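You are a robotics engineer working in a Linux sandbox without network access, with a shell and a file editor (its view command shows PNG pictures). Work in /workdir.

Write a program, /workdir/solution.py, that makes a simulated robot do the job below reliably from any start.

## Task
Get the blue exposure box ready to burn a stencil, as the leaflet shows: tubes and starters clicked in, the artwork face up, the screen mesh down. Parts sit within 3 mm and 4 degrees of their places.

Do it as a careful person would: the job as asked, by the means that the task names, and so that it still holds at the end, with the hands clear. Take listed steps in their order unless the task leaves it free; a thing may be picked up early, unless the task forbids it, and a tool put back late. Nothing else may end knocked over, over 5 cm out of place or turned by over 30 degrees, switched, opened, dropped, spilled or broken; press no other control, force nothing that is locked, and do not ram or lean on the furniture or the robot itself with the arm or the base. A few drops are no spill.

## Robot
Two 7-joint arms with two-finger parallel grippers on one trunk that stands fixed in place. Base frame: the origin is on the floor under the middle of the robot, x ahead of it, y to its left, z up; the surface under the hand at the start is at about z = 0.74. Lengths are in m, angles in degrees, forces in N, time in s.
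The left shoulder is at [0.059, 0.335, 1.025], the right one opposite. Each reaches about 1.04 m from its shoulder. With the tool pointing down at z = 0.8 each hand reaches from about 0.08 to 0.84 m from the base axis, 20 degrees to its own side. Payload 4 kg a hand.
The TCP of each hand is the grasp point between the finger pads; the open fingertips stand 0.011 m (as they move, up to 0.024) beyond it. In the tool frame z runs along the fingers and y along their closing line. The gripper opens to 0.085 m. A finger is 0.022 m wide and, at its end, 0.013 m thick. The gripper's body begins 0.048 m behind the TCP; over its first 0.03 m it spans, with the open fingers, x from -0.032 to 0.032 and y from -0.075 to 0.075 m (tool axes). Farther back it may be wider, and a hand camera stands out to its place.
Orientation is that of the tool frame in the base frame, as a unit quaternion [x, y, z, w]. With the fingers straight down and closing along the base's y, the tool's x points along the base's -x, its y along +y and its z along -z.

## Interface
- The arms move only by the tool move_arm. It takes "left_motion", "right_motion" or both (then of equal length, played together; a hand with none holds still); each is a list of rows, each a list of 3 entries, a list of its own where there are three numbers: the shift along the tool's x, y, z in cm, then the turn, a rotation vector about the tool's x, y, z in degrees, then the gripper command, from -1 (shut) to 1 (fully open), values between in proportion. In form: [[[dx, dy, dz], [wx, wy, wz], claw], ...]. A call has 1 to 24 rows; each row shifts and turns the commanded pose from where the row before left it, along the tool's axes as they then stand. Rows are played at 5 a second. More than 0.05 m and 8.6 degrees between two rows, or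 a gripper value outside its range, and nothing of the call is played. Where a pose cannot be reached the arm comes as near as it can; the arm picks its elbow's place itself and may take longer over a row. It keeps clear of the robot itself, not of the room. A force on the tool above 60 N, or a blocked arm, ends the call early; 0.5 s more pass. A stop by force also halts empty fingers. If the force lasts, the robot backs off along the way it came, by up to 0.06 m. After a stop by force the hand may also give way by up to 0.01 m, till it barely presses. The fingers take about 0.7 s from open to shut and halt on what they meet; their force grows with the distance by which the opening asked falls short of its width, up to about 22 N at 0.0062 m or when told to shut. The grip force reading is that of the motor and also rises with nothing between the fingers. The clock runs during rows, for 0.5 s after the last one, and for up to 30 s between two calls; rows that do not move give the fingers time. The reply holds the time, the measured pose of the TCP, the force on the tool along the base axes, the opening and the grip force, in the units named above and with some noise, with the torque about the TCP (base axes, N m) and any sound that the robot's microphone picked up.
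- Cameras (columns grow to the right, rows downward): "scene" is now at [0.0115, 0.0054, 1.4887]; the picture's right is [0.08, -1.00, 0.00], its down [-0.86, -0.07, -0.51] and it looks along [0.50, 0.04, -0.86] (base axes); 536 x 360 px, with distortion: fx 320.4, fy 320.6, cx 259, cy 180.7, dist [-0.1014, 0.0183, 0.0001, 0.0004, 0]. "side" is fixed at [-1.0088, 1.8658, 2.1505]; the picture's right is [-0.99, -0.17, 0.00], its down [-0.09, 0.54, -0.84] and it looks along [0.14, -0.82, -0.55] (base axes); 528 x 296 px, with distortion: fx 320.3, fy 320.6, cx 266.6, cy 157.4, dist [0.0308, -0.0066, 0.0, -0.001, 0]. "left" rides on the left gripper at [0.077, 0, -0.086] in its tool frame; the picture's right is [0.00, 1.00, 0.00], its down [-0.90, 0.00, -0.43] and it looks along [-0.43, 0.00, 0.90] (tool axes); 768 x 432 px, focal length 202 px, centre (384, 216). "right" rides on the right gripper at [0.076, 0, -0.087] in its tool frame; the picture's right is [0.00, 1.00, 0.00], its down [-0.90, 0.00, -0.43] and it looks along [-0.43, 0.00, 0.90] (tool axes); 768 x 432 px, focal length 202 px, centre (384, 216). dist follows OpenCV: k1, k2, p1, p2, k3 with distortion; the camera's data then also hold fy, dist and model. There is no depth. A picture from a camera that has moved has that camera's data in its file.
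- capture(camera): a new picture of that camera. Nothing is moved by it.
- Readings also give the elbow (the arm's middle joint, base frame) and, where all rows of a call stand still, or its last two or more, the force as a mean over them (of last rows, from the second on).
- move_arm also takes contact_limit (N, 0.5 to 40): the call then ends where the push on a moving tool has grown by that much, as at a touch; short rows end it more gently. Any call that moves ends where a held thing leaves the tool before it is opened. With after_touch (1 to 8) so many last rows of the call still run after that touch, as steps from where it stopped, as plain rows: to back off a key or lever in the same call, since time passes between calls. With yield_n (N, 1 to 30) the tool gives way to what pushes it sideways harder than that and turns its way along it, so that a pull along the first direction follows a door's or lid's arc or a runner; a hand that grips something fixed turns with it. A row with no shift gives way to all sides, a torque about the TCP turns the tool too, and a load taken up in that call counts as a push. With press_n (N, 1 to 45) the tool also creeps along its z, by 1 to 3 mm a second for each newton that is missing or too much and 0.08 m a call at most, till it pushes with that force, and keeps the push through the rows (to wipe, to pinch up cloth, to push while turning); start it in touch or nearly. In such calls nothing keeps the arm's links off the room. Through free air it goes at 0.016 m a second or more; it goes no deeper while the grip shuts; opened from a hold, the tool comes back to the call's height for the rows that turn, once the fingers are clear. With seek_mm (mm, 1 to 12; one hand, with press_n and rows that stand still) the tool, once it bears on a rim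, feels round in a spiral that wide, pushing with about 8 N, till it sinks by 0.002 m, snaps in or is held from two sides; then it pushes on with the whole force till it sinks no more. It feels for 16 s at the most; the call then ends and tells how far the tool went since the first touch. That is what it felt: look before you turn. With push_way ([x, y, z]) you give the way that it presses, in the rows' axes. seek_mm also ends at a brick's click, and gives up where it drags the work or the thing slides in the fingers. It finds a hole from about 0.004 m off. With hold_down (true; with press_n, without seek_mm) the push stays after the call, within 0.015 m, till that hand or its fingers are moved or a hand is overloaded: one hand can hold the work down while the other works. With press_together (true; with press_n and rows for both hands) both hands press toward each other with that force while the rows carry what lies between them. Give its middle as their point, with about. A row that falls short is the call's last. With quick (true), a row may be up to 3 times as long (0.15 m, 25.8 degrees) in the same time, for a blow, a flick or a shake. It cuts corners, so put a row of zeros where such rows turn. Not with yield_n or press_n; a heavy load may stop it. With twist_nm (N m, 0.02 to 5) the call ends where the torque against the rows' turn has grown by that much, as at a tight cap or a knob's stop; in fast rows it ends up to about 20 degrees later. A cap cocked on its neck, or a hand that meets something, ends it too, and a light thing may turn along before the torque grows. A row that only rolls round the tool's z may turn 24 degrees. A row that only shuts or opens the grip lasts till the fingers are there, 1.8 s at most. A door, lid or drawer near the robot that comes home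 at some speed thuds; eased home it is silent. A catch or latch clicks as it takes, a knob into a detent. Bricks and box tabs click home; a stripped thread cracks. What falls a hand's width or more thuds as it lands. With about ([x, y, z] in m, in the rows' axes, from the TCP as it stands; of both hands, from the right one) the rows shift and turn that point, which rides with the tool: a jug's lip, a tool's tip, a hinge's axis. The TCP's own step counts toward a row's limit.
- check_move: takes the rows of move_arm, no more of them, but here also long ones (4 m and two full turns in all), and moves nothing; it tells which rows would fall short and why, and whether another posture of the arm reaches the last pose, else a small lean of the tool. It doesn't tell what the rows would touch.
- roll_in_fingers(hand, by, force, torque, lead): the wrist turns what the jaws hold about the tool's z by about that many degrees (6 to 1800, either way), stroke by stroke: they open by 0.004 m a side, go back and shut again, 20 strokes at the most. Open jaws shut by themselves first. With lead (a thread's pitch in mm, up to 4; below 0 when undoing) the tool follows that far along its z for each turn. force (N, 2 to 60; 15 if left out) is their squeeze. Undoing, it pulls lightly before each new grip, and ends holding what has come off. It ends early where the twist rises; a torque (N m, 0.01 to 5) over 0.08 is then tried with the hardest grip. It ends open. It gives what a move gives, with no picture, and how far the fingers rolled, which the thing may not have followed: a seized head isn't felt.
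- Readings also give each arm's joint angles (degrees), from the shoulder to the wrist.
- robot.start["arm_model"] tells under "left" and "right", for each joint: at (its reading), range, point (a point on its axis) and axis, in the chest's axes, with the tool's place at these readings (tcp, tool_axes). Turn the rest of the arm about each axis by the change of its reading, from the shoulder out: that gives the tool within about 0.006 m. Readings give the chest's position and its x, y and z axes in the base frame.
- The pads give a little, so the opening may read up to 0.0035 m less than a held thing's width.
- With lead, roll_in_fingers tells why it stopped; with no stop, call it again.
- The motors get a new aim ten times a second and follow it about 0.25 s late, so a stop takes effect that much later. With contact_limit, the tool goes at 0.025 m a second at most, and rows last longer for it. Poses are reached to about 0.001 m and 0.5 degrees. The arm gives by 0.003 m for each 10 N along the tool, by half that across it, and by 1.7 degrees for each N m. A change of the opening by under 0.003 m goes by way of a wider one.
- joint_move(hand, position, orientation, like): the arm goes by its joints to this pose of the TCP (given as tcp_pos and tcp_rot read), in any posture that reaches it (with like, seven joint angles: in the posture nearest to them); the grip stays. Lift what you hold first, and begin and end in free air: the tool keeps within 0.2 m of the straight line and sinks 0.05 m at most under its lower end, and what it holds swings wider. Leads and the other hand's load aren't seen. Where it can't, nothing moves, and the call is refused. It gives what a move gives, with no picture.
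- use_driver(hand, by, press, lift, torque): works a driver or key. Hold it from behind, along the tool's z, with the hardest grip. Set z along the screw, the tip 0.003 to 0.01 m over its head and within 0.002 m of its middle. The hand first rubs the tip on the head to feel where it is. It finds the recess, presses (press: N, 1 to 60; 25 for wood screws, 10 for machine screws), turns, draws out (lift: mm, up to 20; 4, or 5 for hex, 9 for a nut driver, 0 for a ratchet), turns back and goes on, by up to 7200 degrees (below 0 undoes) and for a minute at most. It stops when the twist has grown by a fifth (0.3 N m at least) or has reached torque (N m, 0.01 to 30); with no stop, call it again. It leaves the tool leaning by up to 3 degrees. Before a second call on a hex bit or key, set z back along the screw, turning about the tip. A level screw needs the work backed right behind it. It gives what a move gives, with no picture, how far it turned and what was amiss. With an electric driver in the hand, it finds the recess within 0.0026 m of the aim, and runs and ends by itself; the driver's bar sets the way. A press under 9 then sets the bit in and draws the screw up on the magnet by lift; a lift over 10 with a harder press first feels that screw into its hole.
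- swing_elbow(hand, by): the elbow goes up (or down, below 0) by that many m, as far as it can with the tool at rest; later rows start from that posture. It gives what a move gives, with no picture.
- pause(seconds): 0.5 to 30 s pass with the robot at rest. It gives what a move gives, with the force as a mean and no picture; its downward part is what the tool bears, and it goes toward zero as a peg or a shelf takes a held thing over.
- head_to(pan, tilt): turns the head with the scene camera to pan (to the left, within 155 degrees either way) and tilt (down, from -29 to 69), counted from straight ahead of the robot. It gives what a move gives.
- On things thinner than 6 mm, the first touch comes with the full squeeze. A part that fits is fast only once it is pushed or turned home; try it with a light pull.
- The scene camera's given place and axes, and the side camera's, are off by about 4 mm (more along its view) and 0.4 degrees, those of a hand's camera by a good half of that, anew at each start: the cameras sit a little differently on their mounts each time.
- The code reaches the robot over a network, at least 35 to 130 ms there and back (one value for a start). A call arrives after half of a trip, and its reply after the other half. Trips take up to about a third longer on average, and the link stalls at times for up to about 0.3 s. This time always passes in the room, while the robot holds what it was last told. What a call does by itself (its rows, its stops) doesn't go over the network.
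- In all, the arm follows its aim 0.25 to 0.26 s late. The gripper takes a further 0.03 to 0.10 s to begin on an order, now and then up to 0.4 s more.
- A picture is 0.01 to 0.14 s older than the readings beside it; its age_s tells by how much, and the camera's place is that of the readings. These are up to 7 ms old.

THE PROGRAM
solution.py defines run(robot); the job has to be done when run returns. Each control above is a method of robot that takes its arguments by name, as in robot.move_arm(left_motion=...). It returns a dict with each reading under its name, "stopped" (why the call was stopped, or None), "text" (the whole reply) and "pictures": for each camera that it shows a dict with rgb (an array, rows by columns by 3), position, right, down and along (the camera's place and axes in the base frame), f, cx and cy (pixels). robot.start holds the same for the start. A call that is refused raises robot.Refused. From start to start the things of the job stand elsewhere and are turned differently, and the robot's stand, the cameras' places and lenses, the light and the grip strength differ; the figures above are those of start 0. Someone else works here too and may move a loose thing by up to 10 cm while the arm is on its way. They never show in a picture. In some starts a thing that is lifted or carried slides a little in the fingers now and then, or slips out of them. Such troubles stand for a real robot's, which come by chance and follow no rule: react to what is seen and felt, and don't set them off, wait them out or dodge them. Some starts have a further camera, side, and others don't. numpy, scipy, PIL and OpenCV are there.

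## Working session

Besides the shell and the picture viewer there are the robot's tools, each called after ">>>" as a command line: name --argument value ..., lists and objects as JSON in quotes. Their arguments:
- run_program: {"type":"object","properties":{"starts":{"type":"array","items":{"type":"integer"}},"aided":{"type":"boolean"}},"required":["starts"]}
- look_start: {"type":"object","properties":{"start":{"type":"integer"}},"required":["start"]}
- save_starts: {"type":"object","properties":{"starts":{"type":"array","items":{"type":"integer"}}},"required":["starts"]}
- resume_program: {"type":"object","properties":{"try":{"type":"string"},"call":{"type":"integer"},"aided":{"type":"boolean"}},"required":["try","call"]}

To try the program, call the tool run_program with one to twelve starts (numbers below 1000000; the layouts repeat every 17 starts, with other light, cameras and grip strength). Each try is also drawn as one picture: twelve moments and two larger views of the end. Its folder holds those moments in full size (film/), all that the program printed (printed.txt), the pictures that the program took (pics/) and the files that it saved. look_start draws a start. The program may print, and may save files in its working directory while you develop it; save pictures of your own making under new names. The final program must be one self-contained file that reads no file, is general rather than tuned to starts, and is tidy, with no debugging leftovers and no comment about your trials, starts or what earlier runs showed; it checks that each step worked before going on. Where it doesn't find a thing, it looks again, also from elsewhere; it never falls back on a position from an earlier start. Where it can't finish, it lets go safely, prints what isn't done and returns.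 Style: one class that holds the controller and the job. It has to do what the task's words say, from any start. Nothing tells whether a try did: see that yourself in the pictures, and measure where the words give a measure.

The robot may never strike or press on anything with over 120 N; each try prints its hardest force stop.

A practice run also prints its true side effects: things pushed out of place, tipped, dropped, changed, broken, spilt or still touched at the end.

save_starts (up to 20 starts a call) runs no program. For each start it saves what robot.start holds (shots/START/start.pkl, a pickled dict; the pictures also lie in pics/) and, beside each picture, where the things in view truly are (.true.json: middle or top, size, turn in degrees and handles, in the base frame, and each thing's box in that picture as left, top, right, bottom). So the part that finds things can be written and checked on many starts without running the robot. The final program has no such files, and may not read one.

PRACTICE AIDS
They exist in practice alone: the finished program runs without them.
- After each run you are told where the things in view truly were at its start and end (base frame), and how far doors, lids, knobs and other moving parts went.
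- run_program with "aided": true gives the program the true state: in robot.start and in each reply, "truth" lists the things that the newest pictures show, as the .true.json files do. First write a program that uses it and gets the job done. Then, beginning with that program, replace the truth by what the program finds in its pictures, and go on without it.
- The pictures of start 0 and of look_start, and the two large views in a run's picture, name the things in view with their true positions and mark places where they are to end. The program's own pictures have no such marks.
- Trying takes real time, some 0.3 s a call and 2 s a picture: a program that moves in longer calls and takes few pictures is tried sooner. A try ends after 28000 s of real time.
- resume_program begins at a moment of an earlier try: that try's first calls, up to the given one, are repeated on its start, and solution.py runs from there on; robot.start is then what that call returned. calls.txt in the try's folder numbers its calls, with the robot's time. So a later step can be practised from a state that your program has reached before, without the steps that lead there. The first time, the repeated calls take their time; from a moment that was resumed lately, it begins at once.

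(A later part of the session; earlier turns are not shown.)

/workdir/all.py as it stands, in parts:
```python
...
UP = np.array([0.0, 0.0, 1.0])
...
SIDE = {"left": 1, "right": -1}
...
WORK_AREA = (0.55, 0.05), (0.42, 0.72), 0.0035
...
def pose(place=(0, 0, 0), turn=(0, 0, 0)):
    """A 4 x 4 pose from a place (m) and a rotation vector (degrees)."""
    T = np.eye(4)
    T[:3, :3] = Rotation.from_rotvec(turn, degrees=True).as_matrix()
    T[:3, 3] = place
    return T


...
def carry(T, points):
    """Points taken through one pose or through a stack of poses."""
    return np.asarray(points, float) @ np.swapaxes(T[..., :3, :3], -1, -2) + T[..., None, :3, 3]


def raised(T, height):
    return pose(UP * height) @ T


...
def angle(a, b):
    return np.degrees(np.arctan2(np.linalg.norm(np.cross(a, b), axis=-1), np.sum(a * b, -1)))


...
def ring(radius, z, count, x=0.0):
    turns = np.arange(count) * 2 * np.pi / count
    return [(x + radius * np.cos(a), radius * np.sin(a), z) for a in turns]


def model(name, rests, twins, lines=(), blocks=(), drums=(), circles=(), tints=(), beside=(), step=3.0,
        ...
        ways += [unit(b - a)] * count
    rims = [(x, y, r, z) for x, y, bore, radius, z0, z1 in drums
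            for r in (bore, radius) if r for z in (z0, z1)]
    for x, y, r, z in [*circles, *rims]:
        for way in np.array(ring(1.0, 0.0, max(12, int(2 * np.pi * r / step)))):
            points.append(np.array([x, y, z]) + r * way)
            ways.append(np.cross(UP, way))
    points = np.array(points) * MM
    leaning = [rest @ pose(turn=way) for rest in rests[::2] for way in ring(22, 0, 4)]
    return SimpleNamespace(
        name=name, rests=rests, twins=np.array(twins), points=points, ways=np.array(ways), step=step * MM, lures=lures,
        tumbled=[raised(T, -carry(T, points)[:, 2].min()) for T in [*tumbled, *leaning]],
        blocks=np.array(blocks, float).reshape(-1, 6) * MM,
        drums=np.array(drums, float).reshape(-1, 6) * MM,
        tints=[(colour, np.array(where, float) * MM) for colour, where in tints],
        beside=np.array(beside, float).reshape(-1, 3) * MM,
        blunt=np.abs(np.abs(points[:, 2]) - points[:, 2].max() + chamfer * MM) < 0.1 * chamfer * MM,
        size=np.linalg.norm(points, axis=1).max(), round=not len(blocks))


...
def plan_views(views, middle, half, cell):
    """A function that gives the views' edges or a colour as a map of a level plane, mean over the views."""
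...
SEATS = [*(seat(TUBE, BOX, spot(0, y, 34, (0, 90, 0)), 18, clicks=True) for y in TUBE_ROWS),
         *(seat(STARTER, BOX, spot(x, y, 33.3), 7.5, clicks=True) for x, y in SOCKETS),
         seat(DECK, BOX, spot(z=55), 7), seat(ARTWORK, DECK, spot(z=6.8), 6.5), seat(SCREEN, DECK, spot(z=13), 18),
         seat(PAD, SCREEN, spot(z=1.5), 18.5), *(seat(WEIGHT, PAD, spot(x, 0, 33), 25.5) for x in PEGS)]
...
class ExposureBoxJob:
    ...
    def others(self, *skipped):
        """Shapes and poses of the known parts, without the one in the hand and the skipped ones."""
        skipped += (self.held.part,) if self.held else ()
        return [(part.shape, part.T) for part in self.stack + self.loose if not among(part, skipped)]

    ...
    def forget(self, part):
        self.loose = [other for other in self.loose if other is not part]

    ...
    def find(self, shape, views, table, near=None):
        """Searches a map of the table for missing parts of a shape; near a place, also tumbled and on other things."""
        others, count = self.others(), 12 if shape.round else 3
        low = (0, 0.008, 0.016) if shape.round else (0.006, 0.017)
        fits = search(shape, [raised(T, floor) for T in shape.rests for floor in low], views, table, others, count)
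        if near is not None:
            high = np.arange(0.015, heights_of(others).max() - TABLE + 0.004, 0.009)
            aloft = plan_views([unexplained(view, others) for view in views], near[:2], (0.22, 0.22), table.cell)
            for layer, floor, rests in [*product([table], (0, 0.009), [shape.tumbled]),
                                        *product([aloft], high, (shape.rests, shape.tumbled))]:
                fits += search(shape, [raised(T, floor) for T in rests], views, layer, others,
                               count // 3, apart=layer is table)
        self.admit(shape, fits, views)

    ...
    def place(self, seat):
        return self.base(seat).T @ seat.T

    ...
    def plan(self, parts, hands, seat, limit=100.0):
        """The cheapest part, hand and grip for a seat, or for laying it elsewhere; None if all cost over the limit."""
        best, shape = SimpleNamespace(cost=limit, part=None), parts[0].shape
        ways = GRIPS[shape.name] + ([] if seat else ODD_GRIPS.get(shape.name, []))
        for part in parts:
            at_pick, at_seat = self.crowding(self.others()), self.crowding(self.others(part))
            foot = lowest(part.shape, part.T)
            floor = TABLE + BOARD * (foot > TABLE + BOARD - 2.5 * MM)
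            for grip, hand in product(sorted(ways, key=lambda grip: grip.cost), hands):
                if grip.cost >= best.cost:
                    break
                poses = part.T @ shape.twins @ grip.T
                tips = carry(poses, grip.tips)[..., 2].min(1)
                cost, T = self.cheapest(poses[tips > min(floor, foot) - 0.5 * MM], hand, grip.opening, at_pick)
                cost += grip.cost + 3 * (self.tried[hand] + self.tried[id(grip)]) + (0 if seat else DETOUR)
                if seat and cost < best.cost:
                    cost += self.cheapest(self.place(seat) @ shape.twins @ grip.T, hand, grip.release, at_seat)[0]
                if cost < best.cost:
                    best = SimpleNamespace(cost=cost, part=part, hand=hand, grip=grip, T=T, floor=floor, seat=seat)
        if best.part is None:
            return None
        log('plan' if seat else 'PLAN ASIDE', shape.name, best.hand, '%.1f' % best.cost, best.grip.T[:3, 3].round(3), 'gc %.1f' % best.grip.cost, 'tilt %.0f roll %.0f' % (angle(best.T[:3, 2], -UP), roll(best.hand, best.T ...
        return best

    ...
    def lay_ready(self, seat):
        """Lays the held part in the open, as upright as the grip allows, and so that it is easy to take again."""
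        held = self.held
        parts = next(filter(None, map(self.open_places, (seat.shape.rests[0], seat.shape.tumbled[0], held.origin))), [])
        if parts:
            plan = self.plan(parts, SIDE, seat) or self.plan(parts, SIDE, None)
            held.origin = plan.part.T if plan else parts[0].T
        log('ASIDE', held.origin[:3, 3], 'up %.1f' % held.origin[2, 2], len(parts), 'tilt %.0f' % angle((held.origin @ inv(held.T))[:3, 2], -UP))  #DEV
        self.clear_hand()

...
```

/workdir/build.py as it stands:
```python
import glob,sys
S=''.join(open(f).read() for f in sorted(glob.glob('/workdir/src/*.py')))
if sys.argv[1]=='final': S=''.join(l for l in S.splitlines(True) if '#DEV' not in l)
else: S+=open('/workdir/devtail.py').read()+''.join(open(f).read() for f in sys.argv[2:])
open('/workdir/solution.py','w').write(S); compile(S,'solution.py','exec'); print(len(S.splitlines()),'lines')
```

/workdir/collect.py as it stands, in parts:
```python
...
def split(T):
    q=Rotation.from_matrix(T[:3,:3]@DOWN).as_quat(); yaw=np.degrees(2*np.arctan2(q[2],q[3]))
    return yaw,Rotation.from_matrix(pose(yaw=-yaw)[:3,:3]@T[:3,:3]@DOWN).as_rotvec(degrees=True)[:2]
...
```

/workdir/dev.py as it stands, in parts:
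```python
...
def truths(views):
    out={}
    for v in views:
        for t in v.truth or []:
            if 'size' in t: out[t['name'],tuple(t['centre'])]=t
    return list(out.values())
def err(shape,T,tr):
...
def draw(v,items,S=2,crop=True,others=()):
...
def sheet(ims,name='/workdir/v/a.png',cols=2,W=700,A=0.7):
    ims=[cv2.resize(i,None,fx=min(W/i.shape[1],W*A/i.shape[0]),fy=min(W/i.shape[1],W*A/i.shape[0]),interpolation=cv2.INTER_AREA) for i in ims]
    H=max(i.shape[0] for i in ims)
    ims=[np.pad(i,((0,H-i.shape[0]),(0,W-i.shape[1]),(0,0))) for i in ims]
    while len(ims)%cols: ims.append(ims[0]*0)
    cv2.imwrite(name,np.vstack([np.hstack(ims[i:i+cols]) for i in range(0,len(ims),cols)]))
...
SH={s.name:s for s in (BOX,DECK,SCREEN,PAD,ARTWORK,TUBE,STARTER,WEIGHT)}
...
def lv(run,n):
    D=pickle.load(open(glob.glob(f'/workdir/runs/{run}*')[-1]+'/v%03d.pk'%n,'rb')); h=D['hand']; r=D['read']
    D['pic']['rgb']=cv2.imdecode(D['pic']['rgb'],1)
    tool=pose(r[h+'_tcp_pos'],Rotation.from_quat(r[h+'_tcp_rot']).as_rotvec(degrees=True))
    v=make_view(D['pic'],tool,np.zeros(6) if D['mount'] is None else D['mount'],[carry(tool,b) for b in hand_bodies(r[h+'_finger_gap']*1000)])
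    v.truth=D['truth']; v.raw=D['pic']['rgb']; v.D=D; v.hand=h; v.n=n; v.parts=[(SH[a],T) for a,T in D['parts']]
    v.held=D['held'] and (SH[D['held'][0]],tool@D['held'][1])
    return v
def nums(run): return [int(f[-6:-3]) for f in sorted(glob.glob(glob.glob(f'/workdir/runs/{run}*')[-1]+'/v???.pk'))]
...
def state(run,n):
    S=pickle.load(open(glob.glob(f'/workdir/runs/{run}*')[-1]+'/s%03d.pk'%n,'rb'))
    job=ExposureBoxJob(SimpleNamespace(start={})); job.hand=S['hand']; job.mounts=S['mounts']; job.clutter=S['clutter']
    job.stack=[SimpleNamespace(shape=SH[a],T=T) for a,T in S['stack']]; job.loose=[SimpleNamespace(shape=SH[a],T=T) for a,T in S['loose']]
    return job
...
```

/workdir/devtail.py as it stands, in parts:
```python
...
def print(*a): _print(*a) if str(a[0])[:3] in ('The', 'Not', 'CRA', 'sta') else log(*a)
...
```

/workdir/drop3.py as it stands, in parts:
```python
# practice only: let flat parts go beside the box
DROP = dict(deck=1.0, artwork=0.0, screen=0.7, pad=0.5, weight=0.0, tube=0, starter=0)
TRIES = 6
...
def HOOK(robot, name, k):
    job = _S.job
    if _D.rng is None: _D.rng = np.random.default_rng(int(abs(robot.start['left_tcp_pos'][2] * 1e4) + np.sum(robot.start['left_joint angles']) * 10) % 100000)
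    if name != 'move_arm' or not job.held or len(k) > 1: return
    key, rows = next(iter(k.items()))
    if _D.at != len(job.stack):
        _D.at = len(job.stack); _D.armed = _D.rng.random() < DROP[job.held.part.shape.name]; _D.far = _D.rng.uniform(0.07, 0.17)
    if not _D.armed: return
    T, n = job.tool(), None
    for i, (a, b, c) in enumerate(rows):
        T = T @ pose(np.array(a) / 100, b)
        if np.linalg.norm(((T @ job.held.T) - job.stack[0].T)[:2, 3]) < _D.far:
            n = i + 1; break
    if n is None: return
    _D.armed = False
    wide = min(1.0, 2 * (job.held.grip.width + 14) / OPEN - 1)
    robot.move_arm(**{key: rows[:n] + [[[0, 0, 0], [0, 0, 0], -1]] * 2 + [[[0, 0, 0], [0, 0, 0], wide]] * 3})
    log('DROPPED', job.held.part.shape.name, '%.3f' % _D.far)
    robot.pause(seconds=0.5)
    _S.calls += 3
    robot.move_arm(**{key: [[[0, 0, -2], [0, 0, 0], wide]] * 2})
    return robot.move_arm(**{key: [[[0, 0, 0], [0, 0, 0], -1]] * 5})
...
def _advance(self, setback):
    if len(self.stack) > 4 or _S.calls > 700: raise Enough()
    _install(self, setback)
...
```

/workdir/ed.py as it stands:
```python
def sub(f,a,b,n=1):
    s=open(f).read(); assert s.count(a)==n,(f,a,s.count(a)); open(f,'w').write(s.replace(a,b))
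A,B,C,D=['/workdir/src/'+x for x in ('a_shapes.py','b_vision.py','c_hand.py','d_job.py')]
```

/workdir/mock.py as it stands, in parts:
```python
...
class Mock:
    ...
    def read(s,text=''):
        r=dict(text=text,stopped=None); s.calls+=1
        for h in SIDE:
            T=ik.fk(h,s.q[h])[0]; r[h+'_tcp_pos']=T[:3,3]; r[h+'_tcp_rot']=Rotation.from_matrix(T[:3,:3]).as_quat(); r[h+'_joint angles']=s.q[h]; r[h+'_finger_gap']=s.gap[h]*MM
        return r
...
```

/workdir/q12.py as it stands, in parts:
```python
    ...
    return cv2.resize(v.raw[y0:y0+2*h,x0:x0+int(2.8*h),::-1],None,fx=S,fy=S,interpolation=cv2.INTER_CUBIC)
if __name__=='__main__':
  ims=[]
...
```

```bash
cd /workdir && cat src/b_vision.py | sed -n 20,430p
```

```text
    for body in covered:
        outline = cv2.convexHull(np.clip(pixel(view, body), -3000, 3000).astype(np.int32))
        cv2.fillConvexPoly(view.free, outline, 0)
        cv2.polylines(view.free, [outline], True, 0, 5)
    return view


def pixel(view, points):
    seen = (points - view.T[:3, 3]) @ view.T[:3, :3]
    return seen[..., :2] / np.maximum(seen[..., 2:], 1e-3) * view.f + view.centre


def pick(image, uv):
    """The image's values at a table of pixel places; zero outside."""
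    return cv2.remap(image, uv.astype(np.float32), None, cv2.INTER_LINEAR)


def tint(view, colour):
    """How well each pixel agrees with a colour, from 0 to 1."""
    if colour not in view.maps:
        red, blue, width, least = COLOURS[colour]
        r, g, b = cv2.split(np.log(view.rgb + 8))
        off = ((r - g - red) ** 2 + (b - g - blue) ** 2) / width ** 2
        view.maps[colour] = np.clip(view.rgb.max(2) / least * 3 - 2.4, 0, 1) / (1 + off ** 2) * view.free
    return view.maps[colour]


def doubled(dx, dy):
    """Slopes as vectors of twice their angle, which makes both signs of an edge alike."""
    flat, slant, power = [a.sum(-1) for a in (dx * dx - dy * dy, 2 * dx * dy, dx * dx + dy * dy)]
    return np.stack([flat, slant], -1) / (power[..., None] + 60)


def doubled_normal(way):
    x, y = np.moveaxis(unit(way[..., :2]), -1, 0)
    return np.stack([y * y - x * x, -2 * x * y], -1)


def grain(view, blur):
    if blur not in view.maps:
        view.maps[blur] = cv2.GaussianBlur(doubled(view.dx, view.dy) * view.free[..., None], (0, 0), blur)
    return view.maps[blur]


def hidden(shape, points, eye, skin=0.15 * MM):
    """Which points the shape's solids hide from the eye (all in the shape's frame)."""
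    ray = eye - points
    ray[np.abs(ray) < 1e-9] = 1e-9
    a = (shape.blocks[:, None, 0::2] + skin - points) / ray
    b = (shape.blocks[:, None, 1::2] - skin - points) / ray
    near, far = np.minimum(a, b).max(2), np.maximum(a, b).min(2)
    out = ((near < far) & (far > 0) & (near < 1)).any(0)
    for x, y, bore, radius, z0, z1 in shape.drums:
        t0, t1 = np.clip(np.sort((np.array([[z0 + skin], [z1 - skin]]) - points[:, 2]) / ray[:, 2], 0), 0, 1)
        start, way = points[:, :2] - (x, y), ray[:, :2]
        nearest = np.clip(-(start * way).sum(1) / (way * way).sum(1), t0, t1)
        r0, r1, least = (np.linalg.norm(start + way * t[:, None], axis=1) for t in (t0, t1, nearest))
        out |= (t1 > t0) & (least < radius - skin) & (np.maximum(r0, r1) > bore + skin)
    return out


def outline(shape, eye):
    """Edge points and their directions as they are seen from the eye (in the shape's frame)."""
    toward = eye - shape.points
    faint = ((shape.points * toward)[:, :2].sum(1) > 0) & (shape.points[:, 2] * toward[:, 2] > 0) & shape.blunt
    points, ways = [shape.points[~faint]], [shape.ways[~faint]]
    for x, y, _, radius, z0, z1 in shape.drums:
        count = min(int((z1 - z0) / shape.step), 32)
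        heights = z0 + (z1 - z0) * (np.arange(count) + 0.5) / count
        half = np.arccos(min(1.0, radius / (np.hypot(eye[0] - x, eye[1] - y) + 1e-9)))
        for a in np.arctan2(eye[1] - y, eye[0] - x) + np.array([-half, half]):
            points.append((x + radius * np.cos(a), y + radius * np.sin(a), 0) + np.outer(heights, UP))
            ways.append(np.tile(UP, (count, 1)))
    points, ways = np.vstack(points), np.vstack(ways)
    shown = ~hidden(shape, points, eye)
    return points[shown], ways[shown]


def in_sight(view, points, others):
    shown = pick(view.free, pixel(view, points)[None])[0] > 0.99
    eye = view.T[:3, 3]
    for shape, T in [*others, *view.load]:
        rays = unit(points - eye)
        off = np.linalg.norm(np.cross(rays, T[:3, 3] - eye), axis=1)
        doubt = shown & (off < shape.size)
        if doubt.any():
            shown[doubt] = ~hidden(shape, carry(inv(T), points[doubt]), carry(inv(T), [eye])[0], 0.4 * MM)
    return shown


def visible(view, shape, T, others):
    """The shape's edge points that the view should show, and their normals in the picture."""
    points, ways = outline(shape, carry(inv(T), [view.T[:3, 3]])[0])
    shown = in_sight(view, carry(T, points), others)
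    points, ways = points[shown], ways[shown]
    along = pixel(view, carry(T, points + ways * 1e-4)) - pixel(view, carry(T, points))
    return points, unit(along[:, ::-1] * (1, -1))


def match(view, T, points, normals, reach):
    """For each edge point the nearest clear edge of the picture across it, within reach pixels."""
    uv = pixel(view, carry(T, points))
    steps = np.arange(-reach - 0.5, reach + 0.6, 0.5)
    line = uv[:, None] + normals[:, None] * steps[:, None]
    dx, dy = pick(view.dx, line), pick(view.dy, line)
    nx, ny = normals.T[:, :, None, None]
    across, along = np.linalg.norm(dx * nx + dy * ny, axis=2), np.linalg.norm(dx * ny - dy * nx, axis=2)
    mid = across[:, 1:-1]
    peak = (mid >= across[:, :-2]) & (mid > across[:, 2:]) & (mid > 1.2 * along[:, 1:-1])
    k = (peak * mid / (mid + 8) * np.exp(-(steps[1:-1] / reach) ** 2)).argmax(1)
    i = np.arange(len(k))
    a, b, c = across[i, k], across[i, k + 1], across[i, k + 2]
    off = steps[k + 1] + 0.25 * np.clip((a - c) / np.minimum(a - 2 * b + c, -1e-6), -1, 1)
    return SimpleNamespace(view=view, points=points, normals=normals, at=uv + normals * off[:, None],
                           off=off, sure=peak[i, k] * b ** 2 / (b ** 2 + along[i, k + 1] ** 2 + 9))


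def misses(found, T):
    """How far (pixels) the matched edges lie from the shape at pose T."""
    return ((pixel(found.view, carry(T, found.points)) - found.at) * found.normals).sum(-1)


def solve(misses_of, sure, pull, stiffness, scale):
    """The small step that makes the misses least, with outliers ignored and a pull to the prior."""
    base = misses_of(np.zeros(len(pull)))
    slope = np.stack([misses_of(e) - base for e in np.eye(len(pull)) * 1e-6], 1) / 1e-6
    step = np.zeros(len(pull))
    for _ in range(5):
        weighted = slope.T * sure / (1 + ((base + slope @ step) / scale) ** 2) ** 2
        step = np.linalg.solve(weighted @ slope + np.diag(stiffness), stiffness * pull - weighted @ base)
    return step


def fit(shape, T, views, others=(), sigma=spread(15, 20), prior=None, pivot=np.eye(4), reaches=(3, 2, 1.5, 1.5)):
    """The pose near T at which the shape's edges meet those of the views; score tells how well.

    sigma tells how far it may be from the prior, in the axes of the pivot (a pose in the shape's frame).
    """
    prior = T if prior is None else prior
    seen = [(view, *visible(view, shape, T, others)) for view in views]
    seen = [s for s in seen if len(s[1]) >= 20]
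    if not seen:
        return SimpleNamespace(T=T, score=0.0, count=0, matches=[])
    back = inv(pivot)
    for reach in reaches:
        found = [match(view, T, points, normals, reach) for view, points, normals in seen]
        sure = np.concatenate([f.sure for f in found])
        step = solve(lambda step: np.concatenate([misses(f, nudged(T @ pivot, step) @ back) for f in found]),
                     sure, step_between(T @ pivot, prior @ pivot), 0.5 / sigma ** 2, 0.4 * reach)
        T = nudged(T @ pivot, step) @ back
    hits = sure / (1 + (np.concatenate([misses(f, T) for f in found]) / 0.9) ** 4)
    return SimpleNamespace(T=T, score=hits.mean() * colour_share(shape, T, views, others),
                           count=len(hits), matches=found)


def coloured(points, colour, views, others, unseen):
    """How well the views agree with a colour at these points; unseen where none of them is in sight."""
    values = np.concatenate([pick(tint(view, colour), pixel(view, points)[None])[0][in_sight(view, points, others)]
                             for view in views])
    return values.mean() if len(values) else unseen


def colour_share(shape, T, views, others):
    """1 where the shape shows its colours, less where it doesn't."""
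    return np.prod([min(1.0, 0.3 + 1.4 * coloured(carry(T, points), colour, views, others, 1.0))
                    for colour, points in shape.tints])


def settle(shape, T, views, others, sigma, pivot=np.eye(4)):
    """A pose within about sigma of T whose edges lie on those of the views, by a shrinking cloud of trials."""
    random = np.random.default_rng(0)
    middle, scatter = np.zeros(6), np.diag(sigma ** 2)
    for blur in (2.5, 2.5, 2.5, 1.2, 1.2, 1.2, 1.2):
        steps = random.multivariate_normal(middle, scatter, 300)
        trials, centre = (nudged(T @ pivot, step) @ inv(pivot) for step in (steps, middle))
        total, count = np.zeros(len(steps)), 1
        for view in views:
            points, normals = visible(view, shape, centre, others)
            if len(points) >= 20:
                some = slice(None, None, len(points) // 100 + 1)
                edge = pick(grain(view, blur), pixel(view, carry(trials, points[some])))
                total -= (edge * doubled_normal(normals[some])).sum((1, 2))
                count += edge.shape[1]
        best = steps[np.argsort(0.002 * ((steps / sigma) ** 2).sum(1) - total / count)[:24]]
        middle, scatter = best.mean(0), 1.2 * np.cov(best.T) + 0.03 * scatter
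    return nudged(T @ pivot, middle) @ inv(pivot)


def centred(T, views, others):
    """A tube's poses along its axis at which its even glass seems to end at the darker caps, with their merits."""
    step, inner, outer = 0.25 * MM, 64, 20
    shifts = np.arange(-100, 101) * step
    merit = np.zeros(len(shifts))
    for view, end in product(views, (1, -1)):
        facing = np.radians(heading(carry(inv(T), [view.T[:3, 3]])[0]) + np.array([-62, -48, -32, 32, 48, 62]))
        z = end * (GLASS * MM + shifts[0] + step * (np.arange(-inner, len(shifts) + outer - 1) + 0.5))
        lines = carry(T, np.stack(np.broadcast_arrays(
            7.7 * MM * np.cos(facing)[:, None], 7.7 * MM * np.sin(facing)[:, None], z), -1))
        light = np.log(pick(view.rgb, pixel(view, lines)).mean(-1) + 8)
        light[~in_sight(view, lines.reshape(-1, 3), others).reshape(light.shape)] = np.nan
        runs = np.lib.stride_tricks.sliding_window_view(light, inner + outer, axis=1)
        glass, cap = runs[..., :inner], runs[..., inner:]
        sharpness = np.linalg.norm(np.diff(pixel(view, lines[0, [0, -1]]), axis=0)) / abs(z[-1] - z[0]) * MM
        drop = np.nan_to_num(glass.mean(-1) - cap.mean(-1) - glass.std(-1))
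        merit += (drop / (np.abs(drop).max(1, keepdims=True) + 0.25)).sum(0)[::end] * sharpness
    merit /= 1 + (shifts / 0.02) ** 2
    peaks = np.flatnonzero((merit == maximum_filter1d(merit, 25)) & (merit > 0.45 * max(merit.max(), 1e-3)))
    return [(merit[i], T @ pose(UP * shifts[i])) for i in peaks] or [(1.0, T)]


def measure(shape, T, views, others=(), sigma=spread(5, 4), pivot=np.eye(4)):
    """The best fit of a shape that lies within about sigma of T."""
    best = max((fit(shape, start, views, others, 2 * sigma, T, pivot)
                for start in (T, settle(shape, T, views, others, sigma, pivot))), key=lambda f: f.score)
    if shape is TUBE:
        along = np.r_[np.zeros(3), np.abs(pivot[2, :3])] > 0.7
        fits = [(merit, fit(shape, start, views, others, np.where(along, 0.1 * MM, 2 * sigma), None, pivot, (2, 1.5)))
                for merit, start in centred(best.T, views, others)]
        return max(fits, key=lambda pair: pair[0] * pair[1].score ** 2)[1]
    rivals = [fit(shape, best.T @ lure, views, others, 2 * sigma, T, pivot) for lure in shape.lures]
    return max([best] + rivals, key=lambda f: f.score)


def straightened(shape, found, views, others):
    """A small tilt is hard to see: a part counts as level where that fits nearly as well."""
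    if abs(found.T[2, 2]) > 0.98:
        level = levelled(found.T) if found.T[2, 2] > 0 else levelled(found.T) @ UPENDED
        straight = fit(shape, level, views, others, spread((FIXED, FIXED, 2), 3))
        if straight.score > found.score - (0.04 if shape.round else 0.025):
            return straight
    return found


def in_fingers(shape, T, view, others):
    """The fit of a part that was gripped at T, and whether it has clearly sunk or slid from there."""
    pivot = inv(T) @ view.tool
    firm = measure(shape, T, [view], others, spread((0.3, 0.15, 0.3), (0.4, 0.3, 0.08)), pivot)
    sunk = max((fit(shape, raised(T, -drop * MM), [view], others, spread(0.3, (0.3, 0.6, 1.5)), None, pivot)
                for drop in np.arange(2.5, 15, 2.5)), key=lambda f: f.score)
    slid = measure(shape, T, [view], others, spread((1.5, 7, 1.5), (5, 0.5, 5)), pivot)
    best = firm
    for rival, doubt in ((sunk, 4), (slid, 10)):
        if rival.score > best.score + 0.05 + doubt / (rival.count + 1):
            best = rival
    log('  held', '%.2f' % firm.score, S6(step_between(T @ pivot, firm.T @ pivot)), '| %.2f %.2f' % (sunk.score, slid.score), '' if best is firm else 'MOVED ' + S6(step_between(T @ pivot, best.T @ pivot)), firm.count, ERR(shape, T, view.tool))  #DEV
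    return best.T, best is not firm


def unexplained(view, things):
    """A copy of a view in which the edges of known things are blanked out."""
    rest = copy(view)
    rest.free, rest.maps = view.free.copy(), {}
    for shape, T in things:
        points = visible(view, shape, T, [thing for thing in things if thing[1] is not T])[0]
        for u, v in pixel(view, carry(T, points)).round().astype(int):
            cv2.circle(rest.free, (u, v), 2, 0, -1)
    return rest


def plan_views(views, middle, half, cell):
    """A function that gives the views' edges or a colour as a map of a level plane, mean over the views."""
    x, y = (np.arange(c - h, c + h, cell) for c, h in zip(middle, half))
    plane = np.stack([*np.meshgrid(x, y), np.zeros((len(y), len(x)))], -1).astype(np.float32)
    maps = {}

    def layer(level, colour=None):
        if (level, colour) not in maps:
            total, count = 0.0, 0.4
            for view in views:
                uv = pixel(view, plane + (TABLE + level * cell) * UP)
                steep = (view.T[2, 3] - TABLE) / np.linalg.norm(plane + TABLE * UP - view.T[:3, 3], axis=2)
                weight = (cv2.erode(pick(view.free, uv), None) * steep ** 4).astype(np.float32)[..., None]
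                if colour:
                    value = pick(tint(view, colour), uv)[..., None]
                else:
                    image = pick(view.rgb, uv)
                    value = doubled(*(cv2.Sobel(image, -1, *d) / 10 for d in ((1, 0), (0, 1))))
                total, count = total + value * weight, count + weight
            maps[level, colour] = [cv2.GaussianBlur(m, (0, 0), 0.6) for m in np.moveaxis(total / count, -1, 0)]
        return maps[level, colour]

    layer.plane, layer.cell = plane, cell
    return layer


def sweep(shape, rests, layer, others, count, apart):
    """The places on a map where the shape, in one of these poses over the table, is likeliest.

    apart tells whether it stands out from the ground by its colour.
    """
    rows, columns = layer.plane.shape[:2]
    best, which = np.zeros((rows, columns), np.float32), np.zeros((rows, columns), int)

    def add(total, image, point, weight):
        dx, dy = np.round(point[:2] / layer.cell).astype(int)
        shifted = image[max(0, dy):rows - max(0, -dy), max(0, dx):columns - max(0, -dx)]
        total[max(0, -dy):rows - max(0, dy), max(0, -dx):columns - max(0, dx)] += shifted * np.float32(weight)

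    for index, T in enumerate(rests):
        points, ways = outline(shape, carry(inv(T), [UP * 50])[0])
        points, ways = carry(T, points), ways @ T[:3, :3].T
        level = np.flatnonzero(np.abs(ways[:, 2]) < 0.7)
        if shape.round:
            rise = points - points[level, None]
            level = level[~((np.linalg.norm(rise[..., :2], axis=2) < 1.2 * MM) & (rise[..., 2] > 4 * MM)).any(1)]
        some = level[::len(level) // 60 + 1]
        total = np.zeros((rows, columns), np.float32)
        for point, normal in zip(points[some], doubled_normal(ways[some])):
            for image, weight in zip(layer(round(point[2] / layer.cell)), normal):
                add(total, image, point, weight / len(some))
        for colour, where in shape.tints:
            for point in carry(T, where):
                add(total, layer(round(point[2] / layer.cell), colour)[0], point, 0.3 / len(where) / len(shape.tints))
        for point in carry(T, shape.beside) if apart else ():
            add(total, layer(round(T[2, 3] / layer.cell), shape.tints[0][0])[0], point, -0.6 / len(shape.beside))
        which[total > best] = index
        best = np.maximum(best, total)
    found = []
    for _ in range(20 * count):
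        row, column = np.unravel_index(best.argmax(), best.shape)
        T = pose(layer.plane[row, column] + TABLE * UP) @ rests[which[row, column]]
        cv2.circle(best, (int(column), int(row)), int(0.25 * shape.size / layer.cell) + 2, 0, -1)
        if not collides(shape, T, others):
            found.append(T)
        if len(found) == count:
            break
    return found


def over_box(T, box):
    return np.all(np.abs((inv(box) @ T)[:2, 3]) < BOX.points.max(0)[:2])


def credit(shape, found, views, others):
    """How far a fit can be trusted to be a loose part that lies in the open."""
    if found.count == 0 or collides(shape, found.T, others):
        return 0.0
    bare = sum(len(visible(view, shape, found.T, ())[0]) for view in views)
    sides = carry(min(found.T @ shape.twins, key=lambda T: T[2, 0]), shape.beside).reshape(-1, 3, 3)
    alike = max([coloured(points, shape.tints[0][0], views, (), 0.0) for points in sides], default=0.0)
    on_white = any(other is BOX and over_box(found.T, T) for other, T in others)
    contrast = np.clip(1.15 - alike, 0.85 if on_white else 0.6, 1.0)
    return found.score * min(1.0, 1.8 * found.count / max(bare, 1)) * contrast


def search(shape, rests, views, layer, others, count, apart=True):
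    """The fits of a shape at its likeliest places on a map."""
    return [measure(shape, T, views, others) for T in sweep(shape, rests, layer, others, count, apart)]


def calibrate(views, T):
    """The step from a hand camera's given place to its true one, from views of the box on the table."""
    alone = [fit(BOX, settle(BOX, T, [view], (), spread(1, 4)), [view]) for view in views]
    found = [f.matches[0] for f in alone if f.count > 300 and f.score > 0.5]
    if len(found) < 3:
        return None
    level = raised(levelled(T), TABLE - T[2, 3])
    sigma = np.r_[spread(0.2, 5), spread((0.03, 0.03, 5), (20, 20, 0.05))]
    both = np.zeros(12)

    def all_misses(step):
        for f in found:
            f.view.T = nudged(f.view.given, (both + step)[:6])
        return np.concatenate([misses(f, nudged(level, (both + step)[6:])) for f in found])

    for scale in (100, 10, 3, 1.5):
        both += solve(all_misses, np.concatenate([f.sure for f in found]), -both, 5 / sigma ** 2, scale)
    return both[:6] if np.median(np.abs(all_misses(0))) < 0.5 else None


def stereo(one, other):
    """Points of the room (base frame) from two views taken a few centimetres apart."""
    base = other.T[:3, 3] - one.T[:3, 3]
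    right = unit(base)
    below = unit(np.cross(-UP, right))
    axes = np.c_[right, below, np.cross(right, below)]
    focal, middle = 150.0, np.array([360, 130])
    u, v = np.meshgrid(np.arange(2 * middle[0]), np.arange(2 * middle[1]))
    rays = np.stack([(u - middle[0]) / focal, (v - middle[1]) / focal, np.ones(u.shape)], -1) @ axes.T
    greys, free = [], []
    for view in (one, other):
        uv = pixel(view, view.T[:3, 3] + rays)
        greys.append(pick(view.rgb, uv).astype(np.uint8))
        free.append(cv2.erode(pick(view.free, uv), np.ones((7, 7))) > 0.99)
    matcher = cv2.StereoSGBM_create(0, 64, 5, P1=400, P2=3000, disp12MaxDiff=1, uniquenessRatio=20,
                                    speckleWindowSize=150, speckleRange=1)
    shift = matcher.compute(*greys) / 16
    lively = cv2.blur(np.abs(cv2.Sobel(greys[0], cv2.CV_32F, 1, 0)).sum(2), (3, 3)) > 24
    good = (shift > 4) & lively & free[0] & free[1][v, np.clip(u - shift, 0, u).astype(int)]
    return one.T[:3, 3] + rays[good] * (focal * np.linalg.norm(base) / shift[good])[:, None]


def distance(shape, points):
    """Signed distance of points (in the shape's frame) from its solids."""
    p = points[..., None, :]
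    outside = [np.maximum(shape.blocks[:, 0::2] - p, p - shape.blocks[:, 1::2])]
    x, y, bore, radius, z0, z1 = shape.drums.T
    r = np.hypot(p[..., 0] - x, p[..., 1] - y)
    outside.append(np.stack([np.maximum(r - radius, np.where(bore > 0, bore - r, -1)),
                             np.maximum(z0 - p[..., 2], p[..., 2] - z1)], -1))
    return np.concatenate([np.linalg.norm(np.maximum(d, 0), axis=-1) + np.minimum(d.max(-1), 0)
                           for d in outside], -1).min(-1)


def collides(shape, T, others):
    """Whether a shape at T would be well inside the table or one of the others."""
    points = carry(T, np.vstack([shape.points, shape.points * 0.6]))
    return points[:, 2].min() < TABLE - 14 * MM or any(
        np.linalg.norm(T[:3, 3] - To[:3, 3]) < shape.size + other.size
        and np.mean(distance(other, carry(inv(To), points)) < -1.5 * MM) > 0.04 for other, To in others)
```

```bash
cd /workdir && cat > q25.py <<'EOF'
from dev import *
ims=[]
for r,ns in (('037_start123',(217,220,223)),('037_start124',(342,345,348)),('037_start125',(259,264,267))):
    for n in ns:
        v=lv(r,n); ims.append(v.raw[:,100:668,::-1].copy())
sheet(ims,cols=3,W=560,A=0.77)
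EOF
python q25.py
```

```text
(no output)
```

View /workdir/v/a.png

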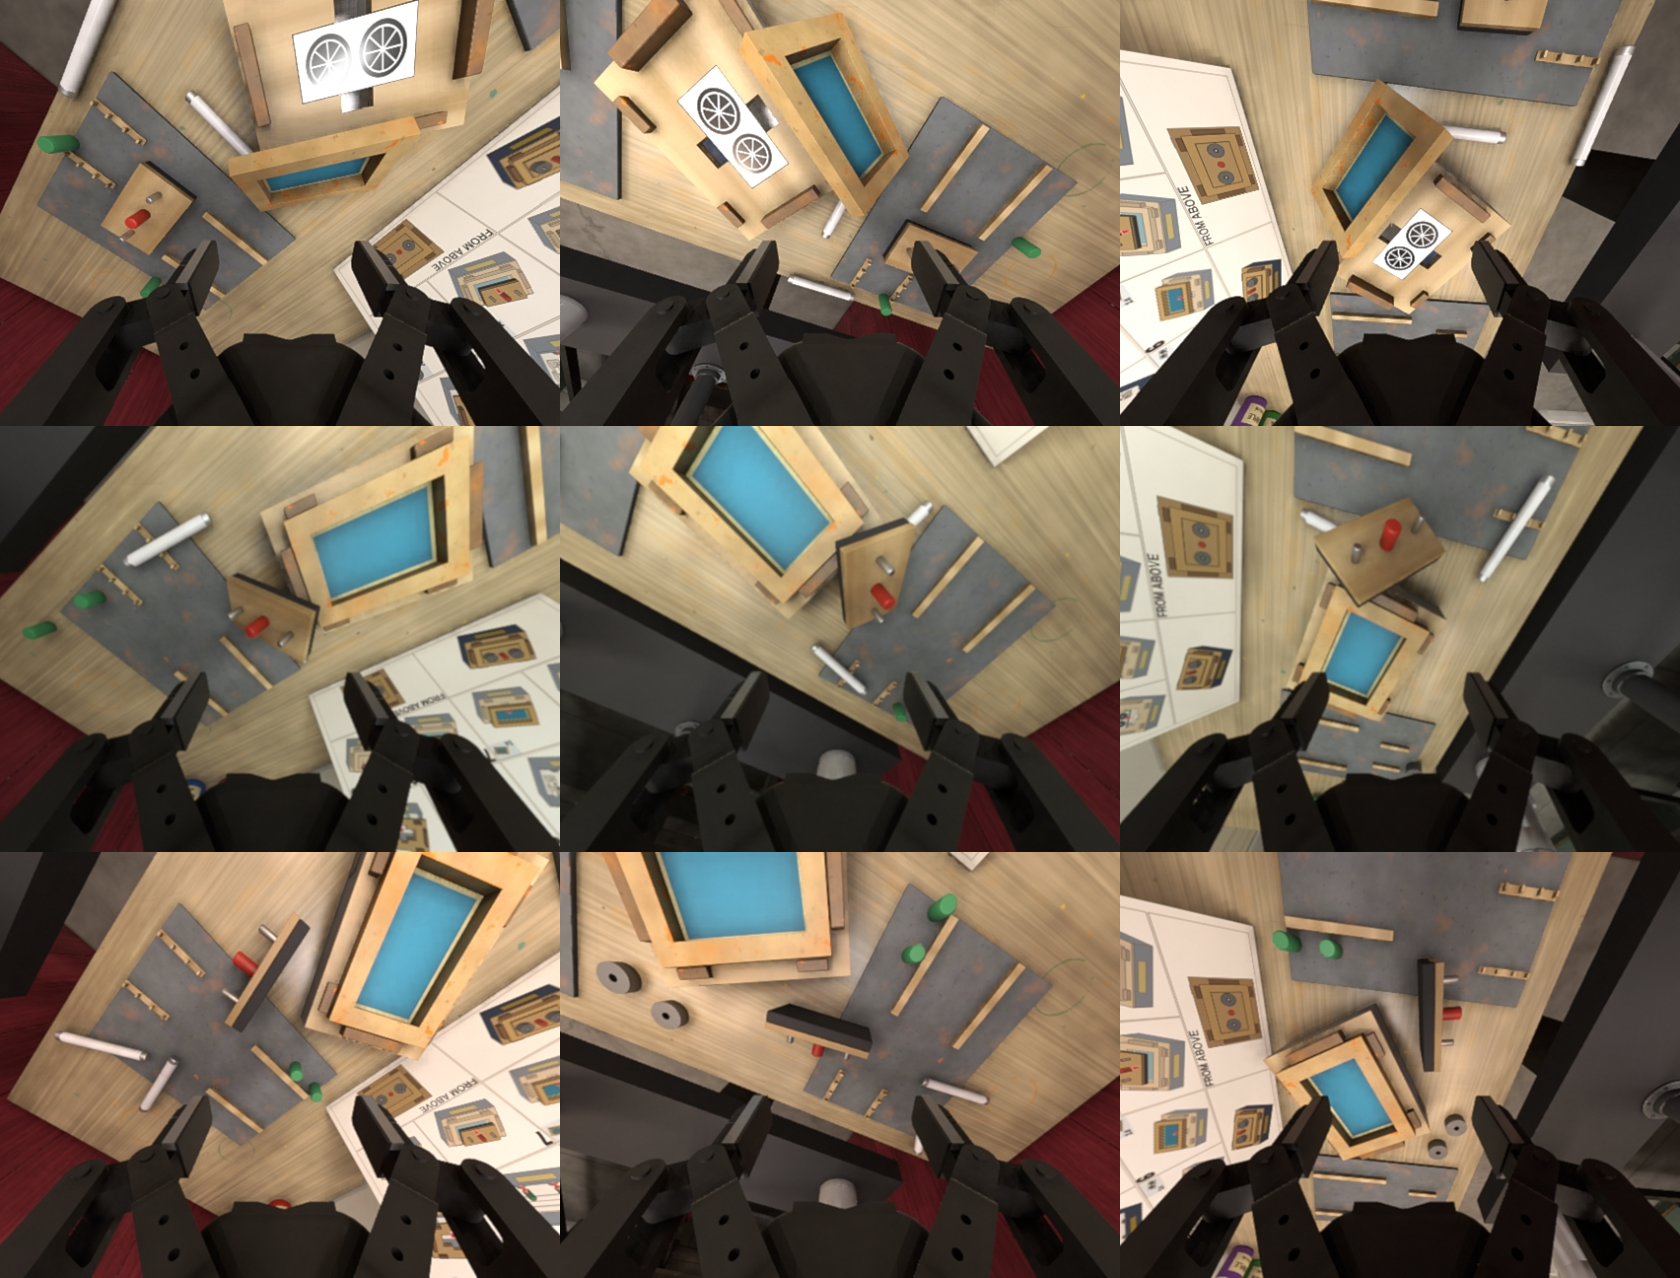

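```bash
cd /workdir && cat ed.py && cat > e22.py <<'EOF'
from ed import *
sub(A,'''    leaning = [rest @ pose(turn=way) for rest in rests[::2] for way in ring(22, 0, 4)]
''','''    leaning = [[rest @ pose(turn=way) for rest in rests[::2] for way in ring(degrees, 0, count)]
               for degrees, count in ((22, 4), (38, 8), (54, 8), (70, 4), (90, 4))]
    leaning[0][:0] = tumbled
''')
sub(A,'''        tumbled=[raised(T, -carry(T, points)[:, 2].min()) for T in [*tumbled, *leaning]],
''','''        tumbled=[[raised(T, -carry(T, points)[:, 2].min()) for T in group] for group in leaning],
''')
sub(D,'''product([table], (0, 0.009), [shape.tumbled]),''','''product([table], (0, 0.009), shape.tumbled),''')
sub(D,'''(shape.rests, shape.tumbled))]''','''(shape.rests, shape.tumbled[0]))]''')
sub(D,'''        parts = next(filter(None, map(self.open_places, (seat.shape.rests[0], seat.shape.tumbled[0], held.origin))), [])
''','''        stances = seat.shape.rests[0], seat.shape.tumbled[0][0], held.origin
        parts = next(filter(None, map(self.open_places, stances)), [])
''')
EOF
python e22.py; cat > q26.py <<'EOF'
from dev import *
import dev
dev.log=lambda *a:print('  ',*a) if a[0] in('found','plan','PLAN ASIDE') else None
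def case(r,n0,name):
    ns=[n for n in nums(r) if n>n0][:3]; V=[lv(r,n) for n in ns]
    s=max(int(f[-6:-3]) for f in glob.glob('runs/%s/s???.pk'%r) if int(f[-6:-3])<n0)
    job=state(r,s); v=V[-1]; k=v.D['nstack']; P=[SimpleNamespace(shape=a,T=T) for a,T in v.parts]; job.stack,job.loose=P[:k],P[k:]
    sh=SH[name]; part=[p for p in job.loose if p.shape is sh]; part=max(part,key=lambda p:p.T[2,3]); job.forget(part); place=part.T[:3,3]
    t=time.time(); job.find(sh,V,plan_views(V,place[:2],(0.22,0.22),WORK_AREA[2]),place)
    got=[p for p in job.loose if p.shape is sh]
    print(r,n0,name,'%.0fs'%(time.time()-t),*[(err(sh,p.T,truths(V))[0],round(angle(p.T[:3,2],UP)),err(sh,p.T,truths(V))[2]['tilt']) for p in got])
    seat=[x for x in SEATS if x.shape is sh][0]
    if got: job.plan(got[-1:],SIDE,seat); job.plan(got[-1:],SIDE,None)
    return [draw(v,[(sh,p.T) for p in got[-1:]],others=job.others(*got)) for v in V]
if __name__=='__main__':
    ims=[]
    for a in sys.argv[1:]:
        r,n,name=a.split(':'); ims+=case(r,int(n),name)
    sheet(ims,cols=3,W=500)
EOF
timeout 550 python q26.py 037_start123:213:screen 037_start124:338:pad 037_start125:256:pad
```

```text
def sub(f,a,b,n=1):
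    s=open(f).read(); assert s.count(a)==n,(f,a,s.count(a)); open(f,'w').write(s.replace(a,b))
A,B,C,D=['/workdir/src/'+x for x in ('a_shapes.py','b_vision.py','c_hand.py','d_job.py')]
   found screen 0.86 [ 0.65 -0.05  0.79] up 0.65 
037_start123 213 screen 33s (array([ 1.2 , -0.96,  0.45]), 49, 49)
   PLAN ASIDE screen right 35.1 [ 0.08 -0.01  0.03] gc 7.2 tilt 19 roll -52
   found pad 0.61 [ 0.46 -0.09  0.8 ] up 0.76 
037_start124 338 pad 24s (array([ 0.84, -1.61,  1.09]), 40, 39)
   plan pad right 3.9 [-0.   -0.    0.06] gc 0.4 tilt 28 roll 59
   PLAN ASIDE pad right 27.5 [-0.01 -0.01  0.06] gc 1.4 tilt 17 roll 59
   found pad 0.73 [ 0.45 -0.11  0.79] up 0.02 
037_start125 256 pad 25s (array([ 0.42, -0.13,  0.84]), 89, 89)
   PLAN ASIDE pad left 45.6 [-0.   -0.01  0.05] gc 10.1 tilt 44 roll 63
```

View /workdir/v/a.png

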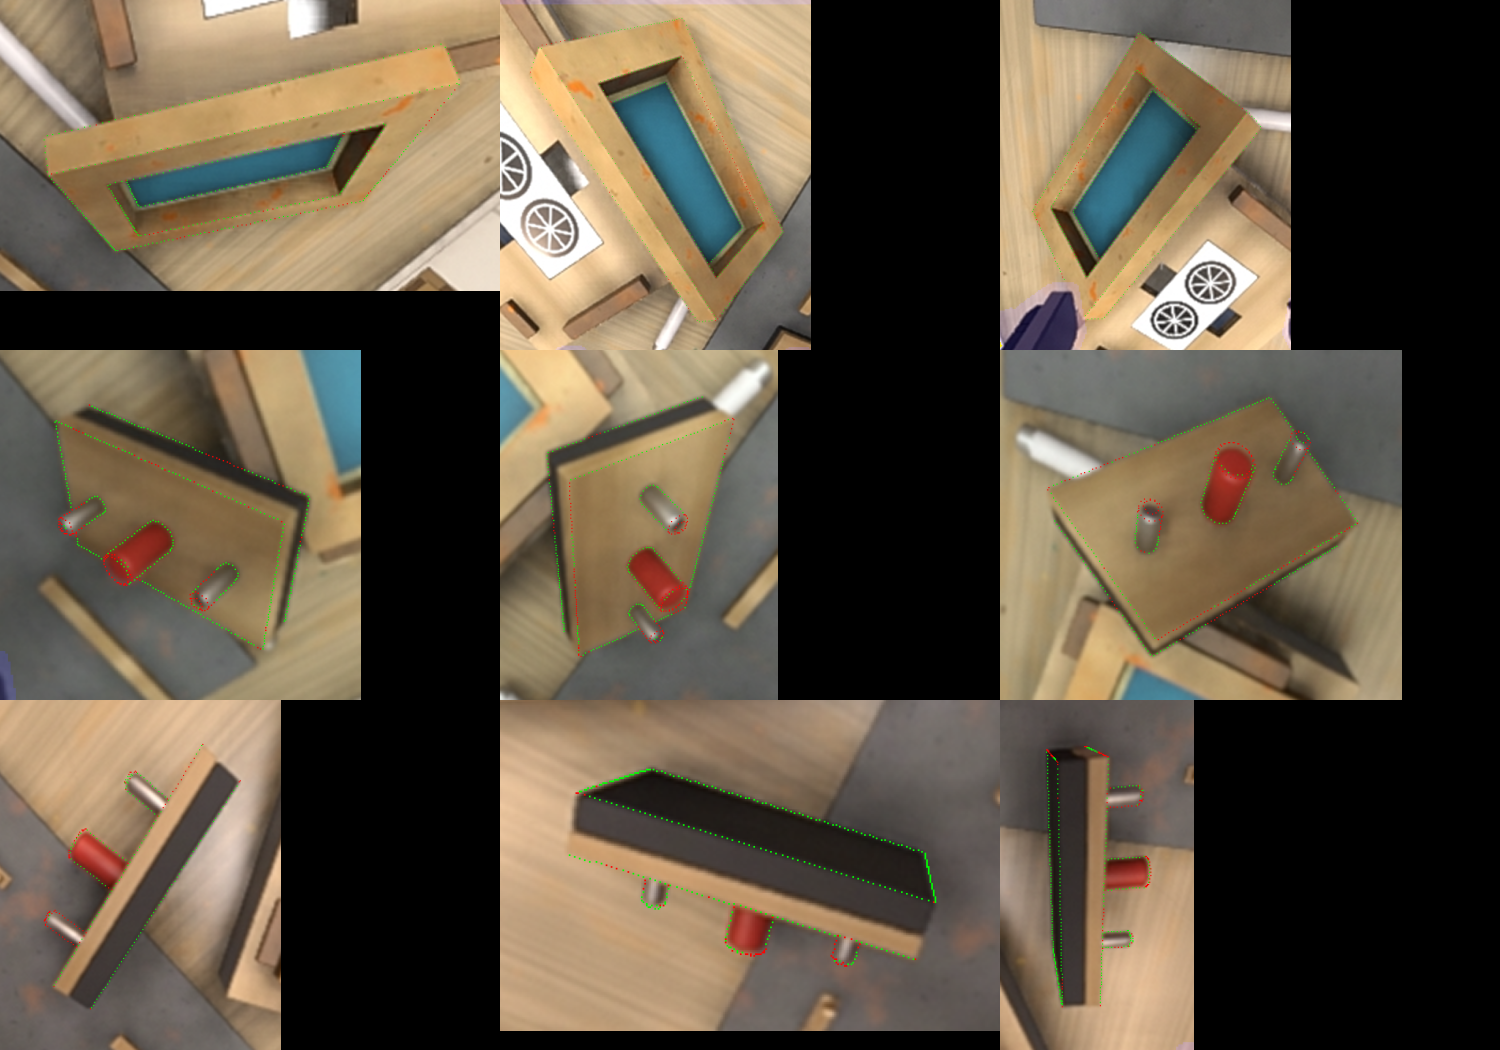

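```bash
cd /workdir
sed -i 's/DROP = dict(deck=1.0, artwork=0.0, screen=0.7, pad=0.5/DROP = dict(deck=1.0, artwork=0.0, screen=1.0, pad=1.0/; s/uniform(0.07, 0.17)/uniform(0.12, 0.17)/' drop3.py
sed -i 's/if len(self.stack) > 4 or _S.calls > 700: raise/if len(self.stack) > 4 or _S.calls > 620 or "was found" in str(setback): raise/' drop3.py
python build.py dev drop3.py
for r in runs/02[4679]_* runs/03[23]_*; do [ -f $r/log.txt ] && ls $r/v???.pk >/dev/null 2>&1 && grep -E "SETBACK the (tube|starter|weight|artwork) slipped" $r/log.txt | awk -v r=$(basename $r) '{print r":"$1":"$4}'; done > cases.txt; wc -l cases.txt; cat cases.txt | tr '\n' ' '
mkdir -p /tmp/w && cat > q27.py <<'EOF'
from q26 import *
for a in open('cases.txt').read().split():
    r,n,name=a.split(':')
    try: case(r,int(n),name)
    except Exception as e: print(a,'ERR',repr(e))
    sys.stdout.flush()
EOF
nohup nice -n 15 python q27.py > o1.txt 2>&1 &
```

```text
1835 lines
60 cases.txt
024_start69:130:tube 024_start69:630:weight 024_start69:711:weight 024_start70:180:starter 024_start71:107:tube 024_start71:193:tube 024_start71:387:artwork 024_start71:659:weight 024_start72:98:tube 024_start73:103:tube 024_start73:302:starter 024_start73:586:artwork 024_start74:94:tube 024_start74:165:tube 024_start74:420:starter 027_start76:135:tube 027_start76:246:starter 027_start76:312:starter 027_start77:134:tube 027_start77:212:starter 027_start77:332:starter 027_start78:122:tube 027_start78:206:tube 027_start78:325:starter 027_start78:505:starter 027_start79:135:tube 027_start80:209:tube 029_start86:173:starter 029_start86:237:starter 029_start87:180:starter 029_start87:374:starter 029_start88:182:starter 029_start88:257:starter 029_start89:178:starter 029_start89:247:starter 029_start90:184:starter 029_start90:275:starter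 029_start91:167:starter 032_start100:104:starter 032_start100:172:starter 032_start101:105:starter 032_start101:419:starter 032_start102:105:starter 032_start102:199:starter 032_start103:111:starter 032_start103:189:starter 032_start98:92:starter 032_start98:165:starter 032_start99:100:starter 032_start99:224:starter 033_start101:124:starter 033_start102:102:starter 033_start86:103:starter 033_start86:180:starter 033_start89:96:starter 033_start89:162:starter 033_start91:133:starter 033_start91:217:starter 033_start98:92:starter 033_start98:177:starter 
```

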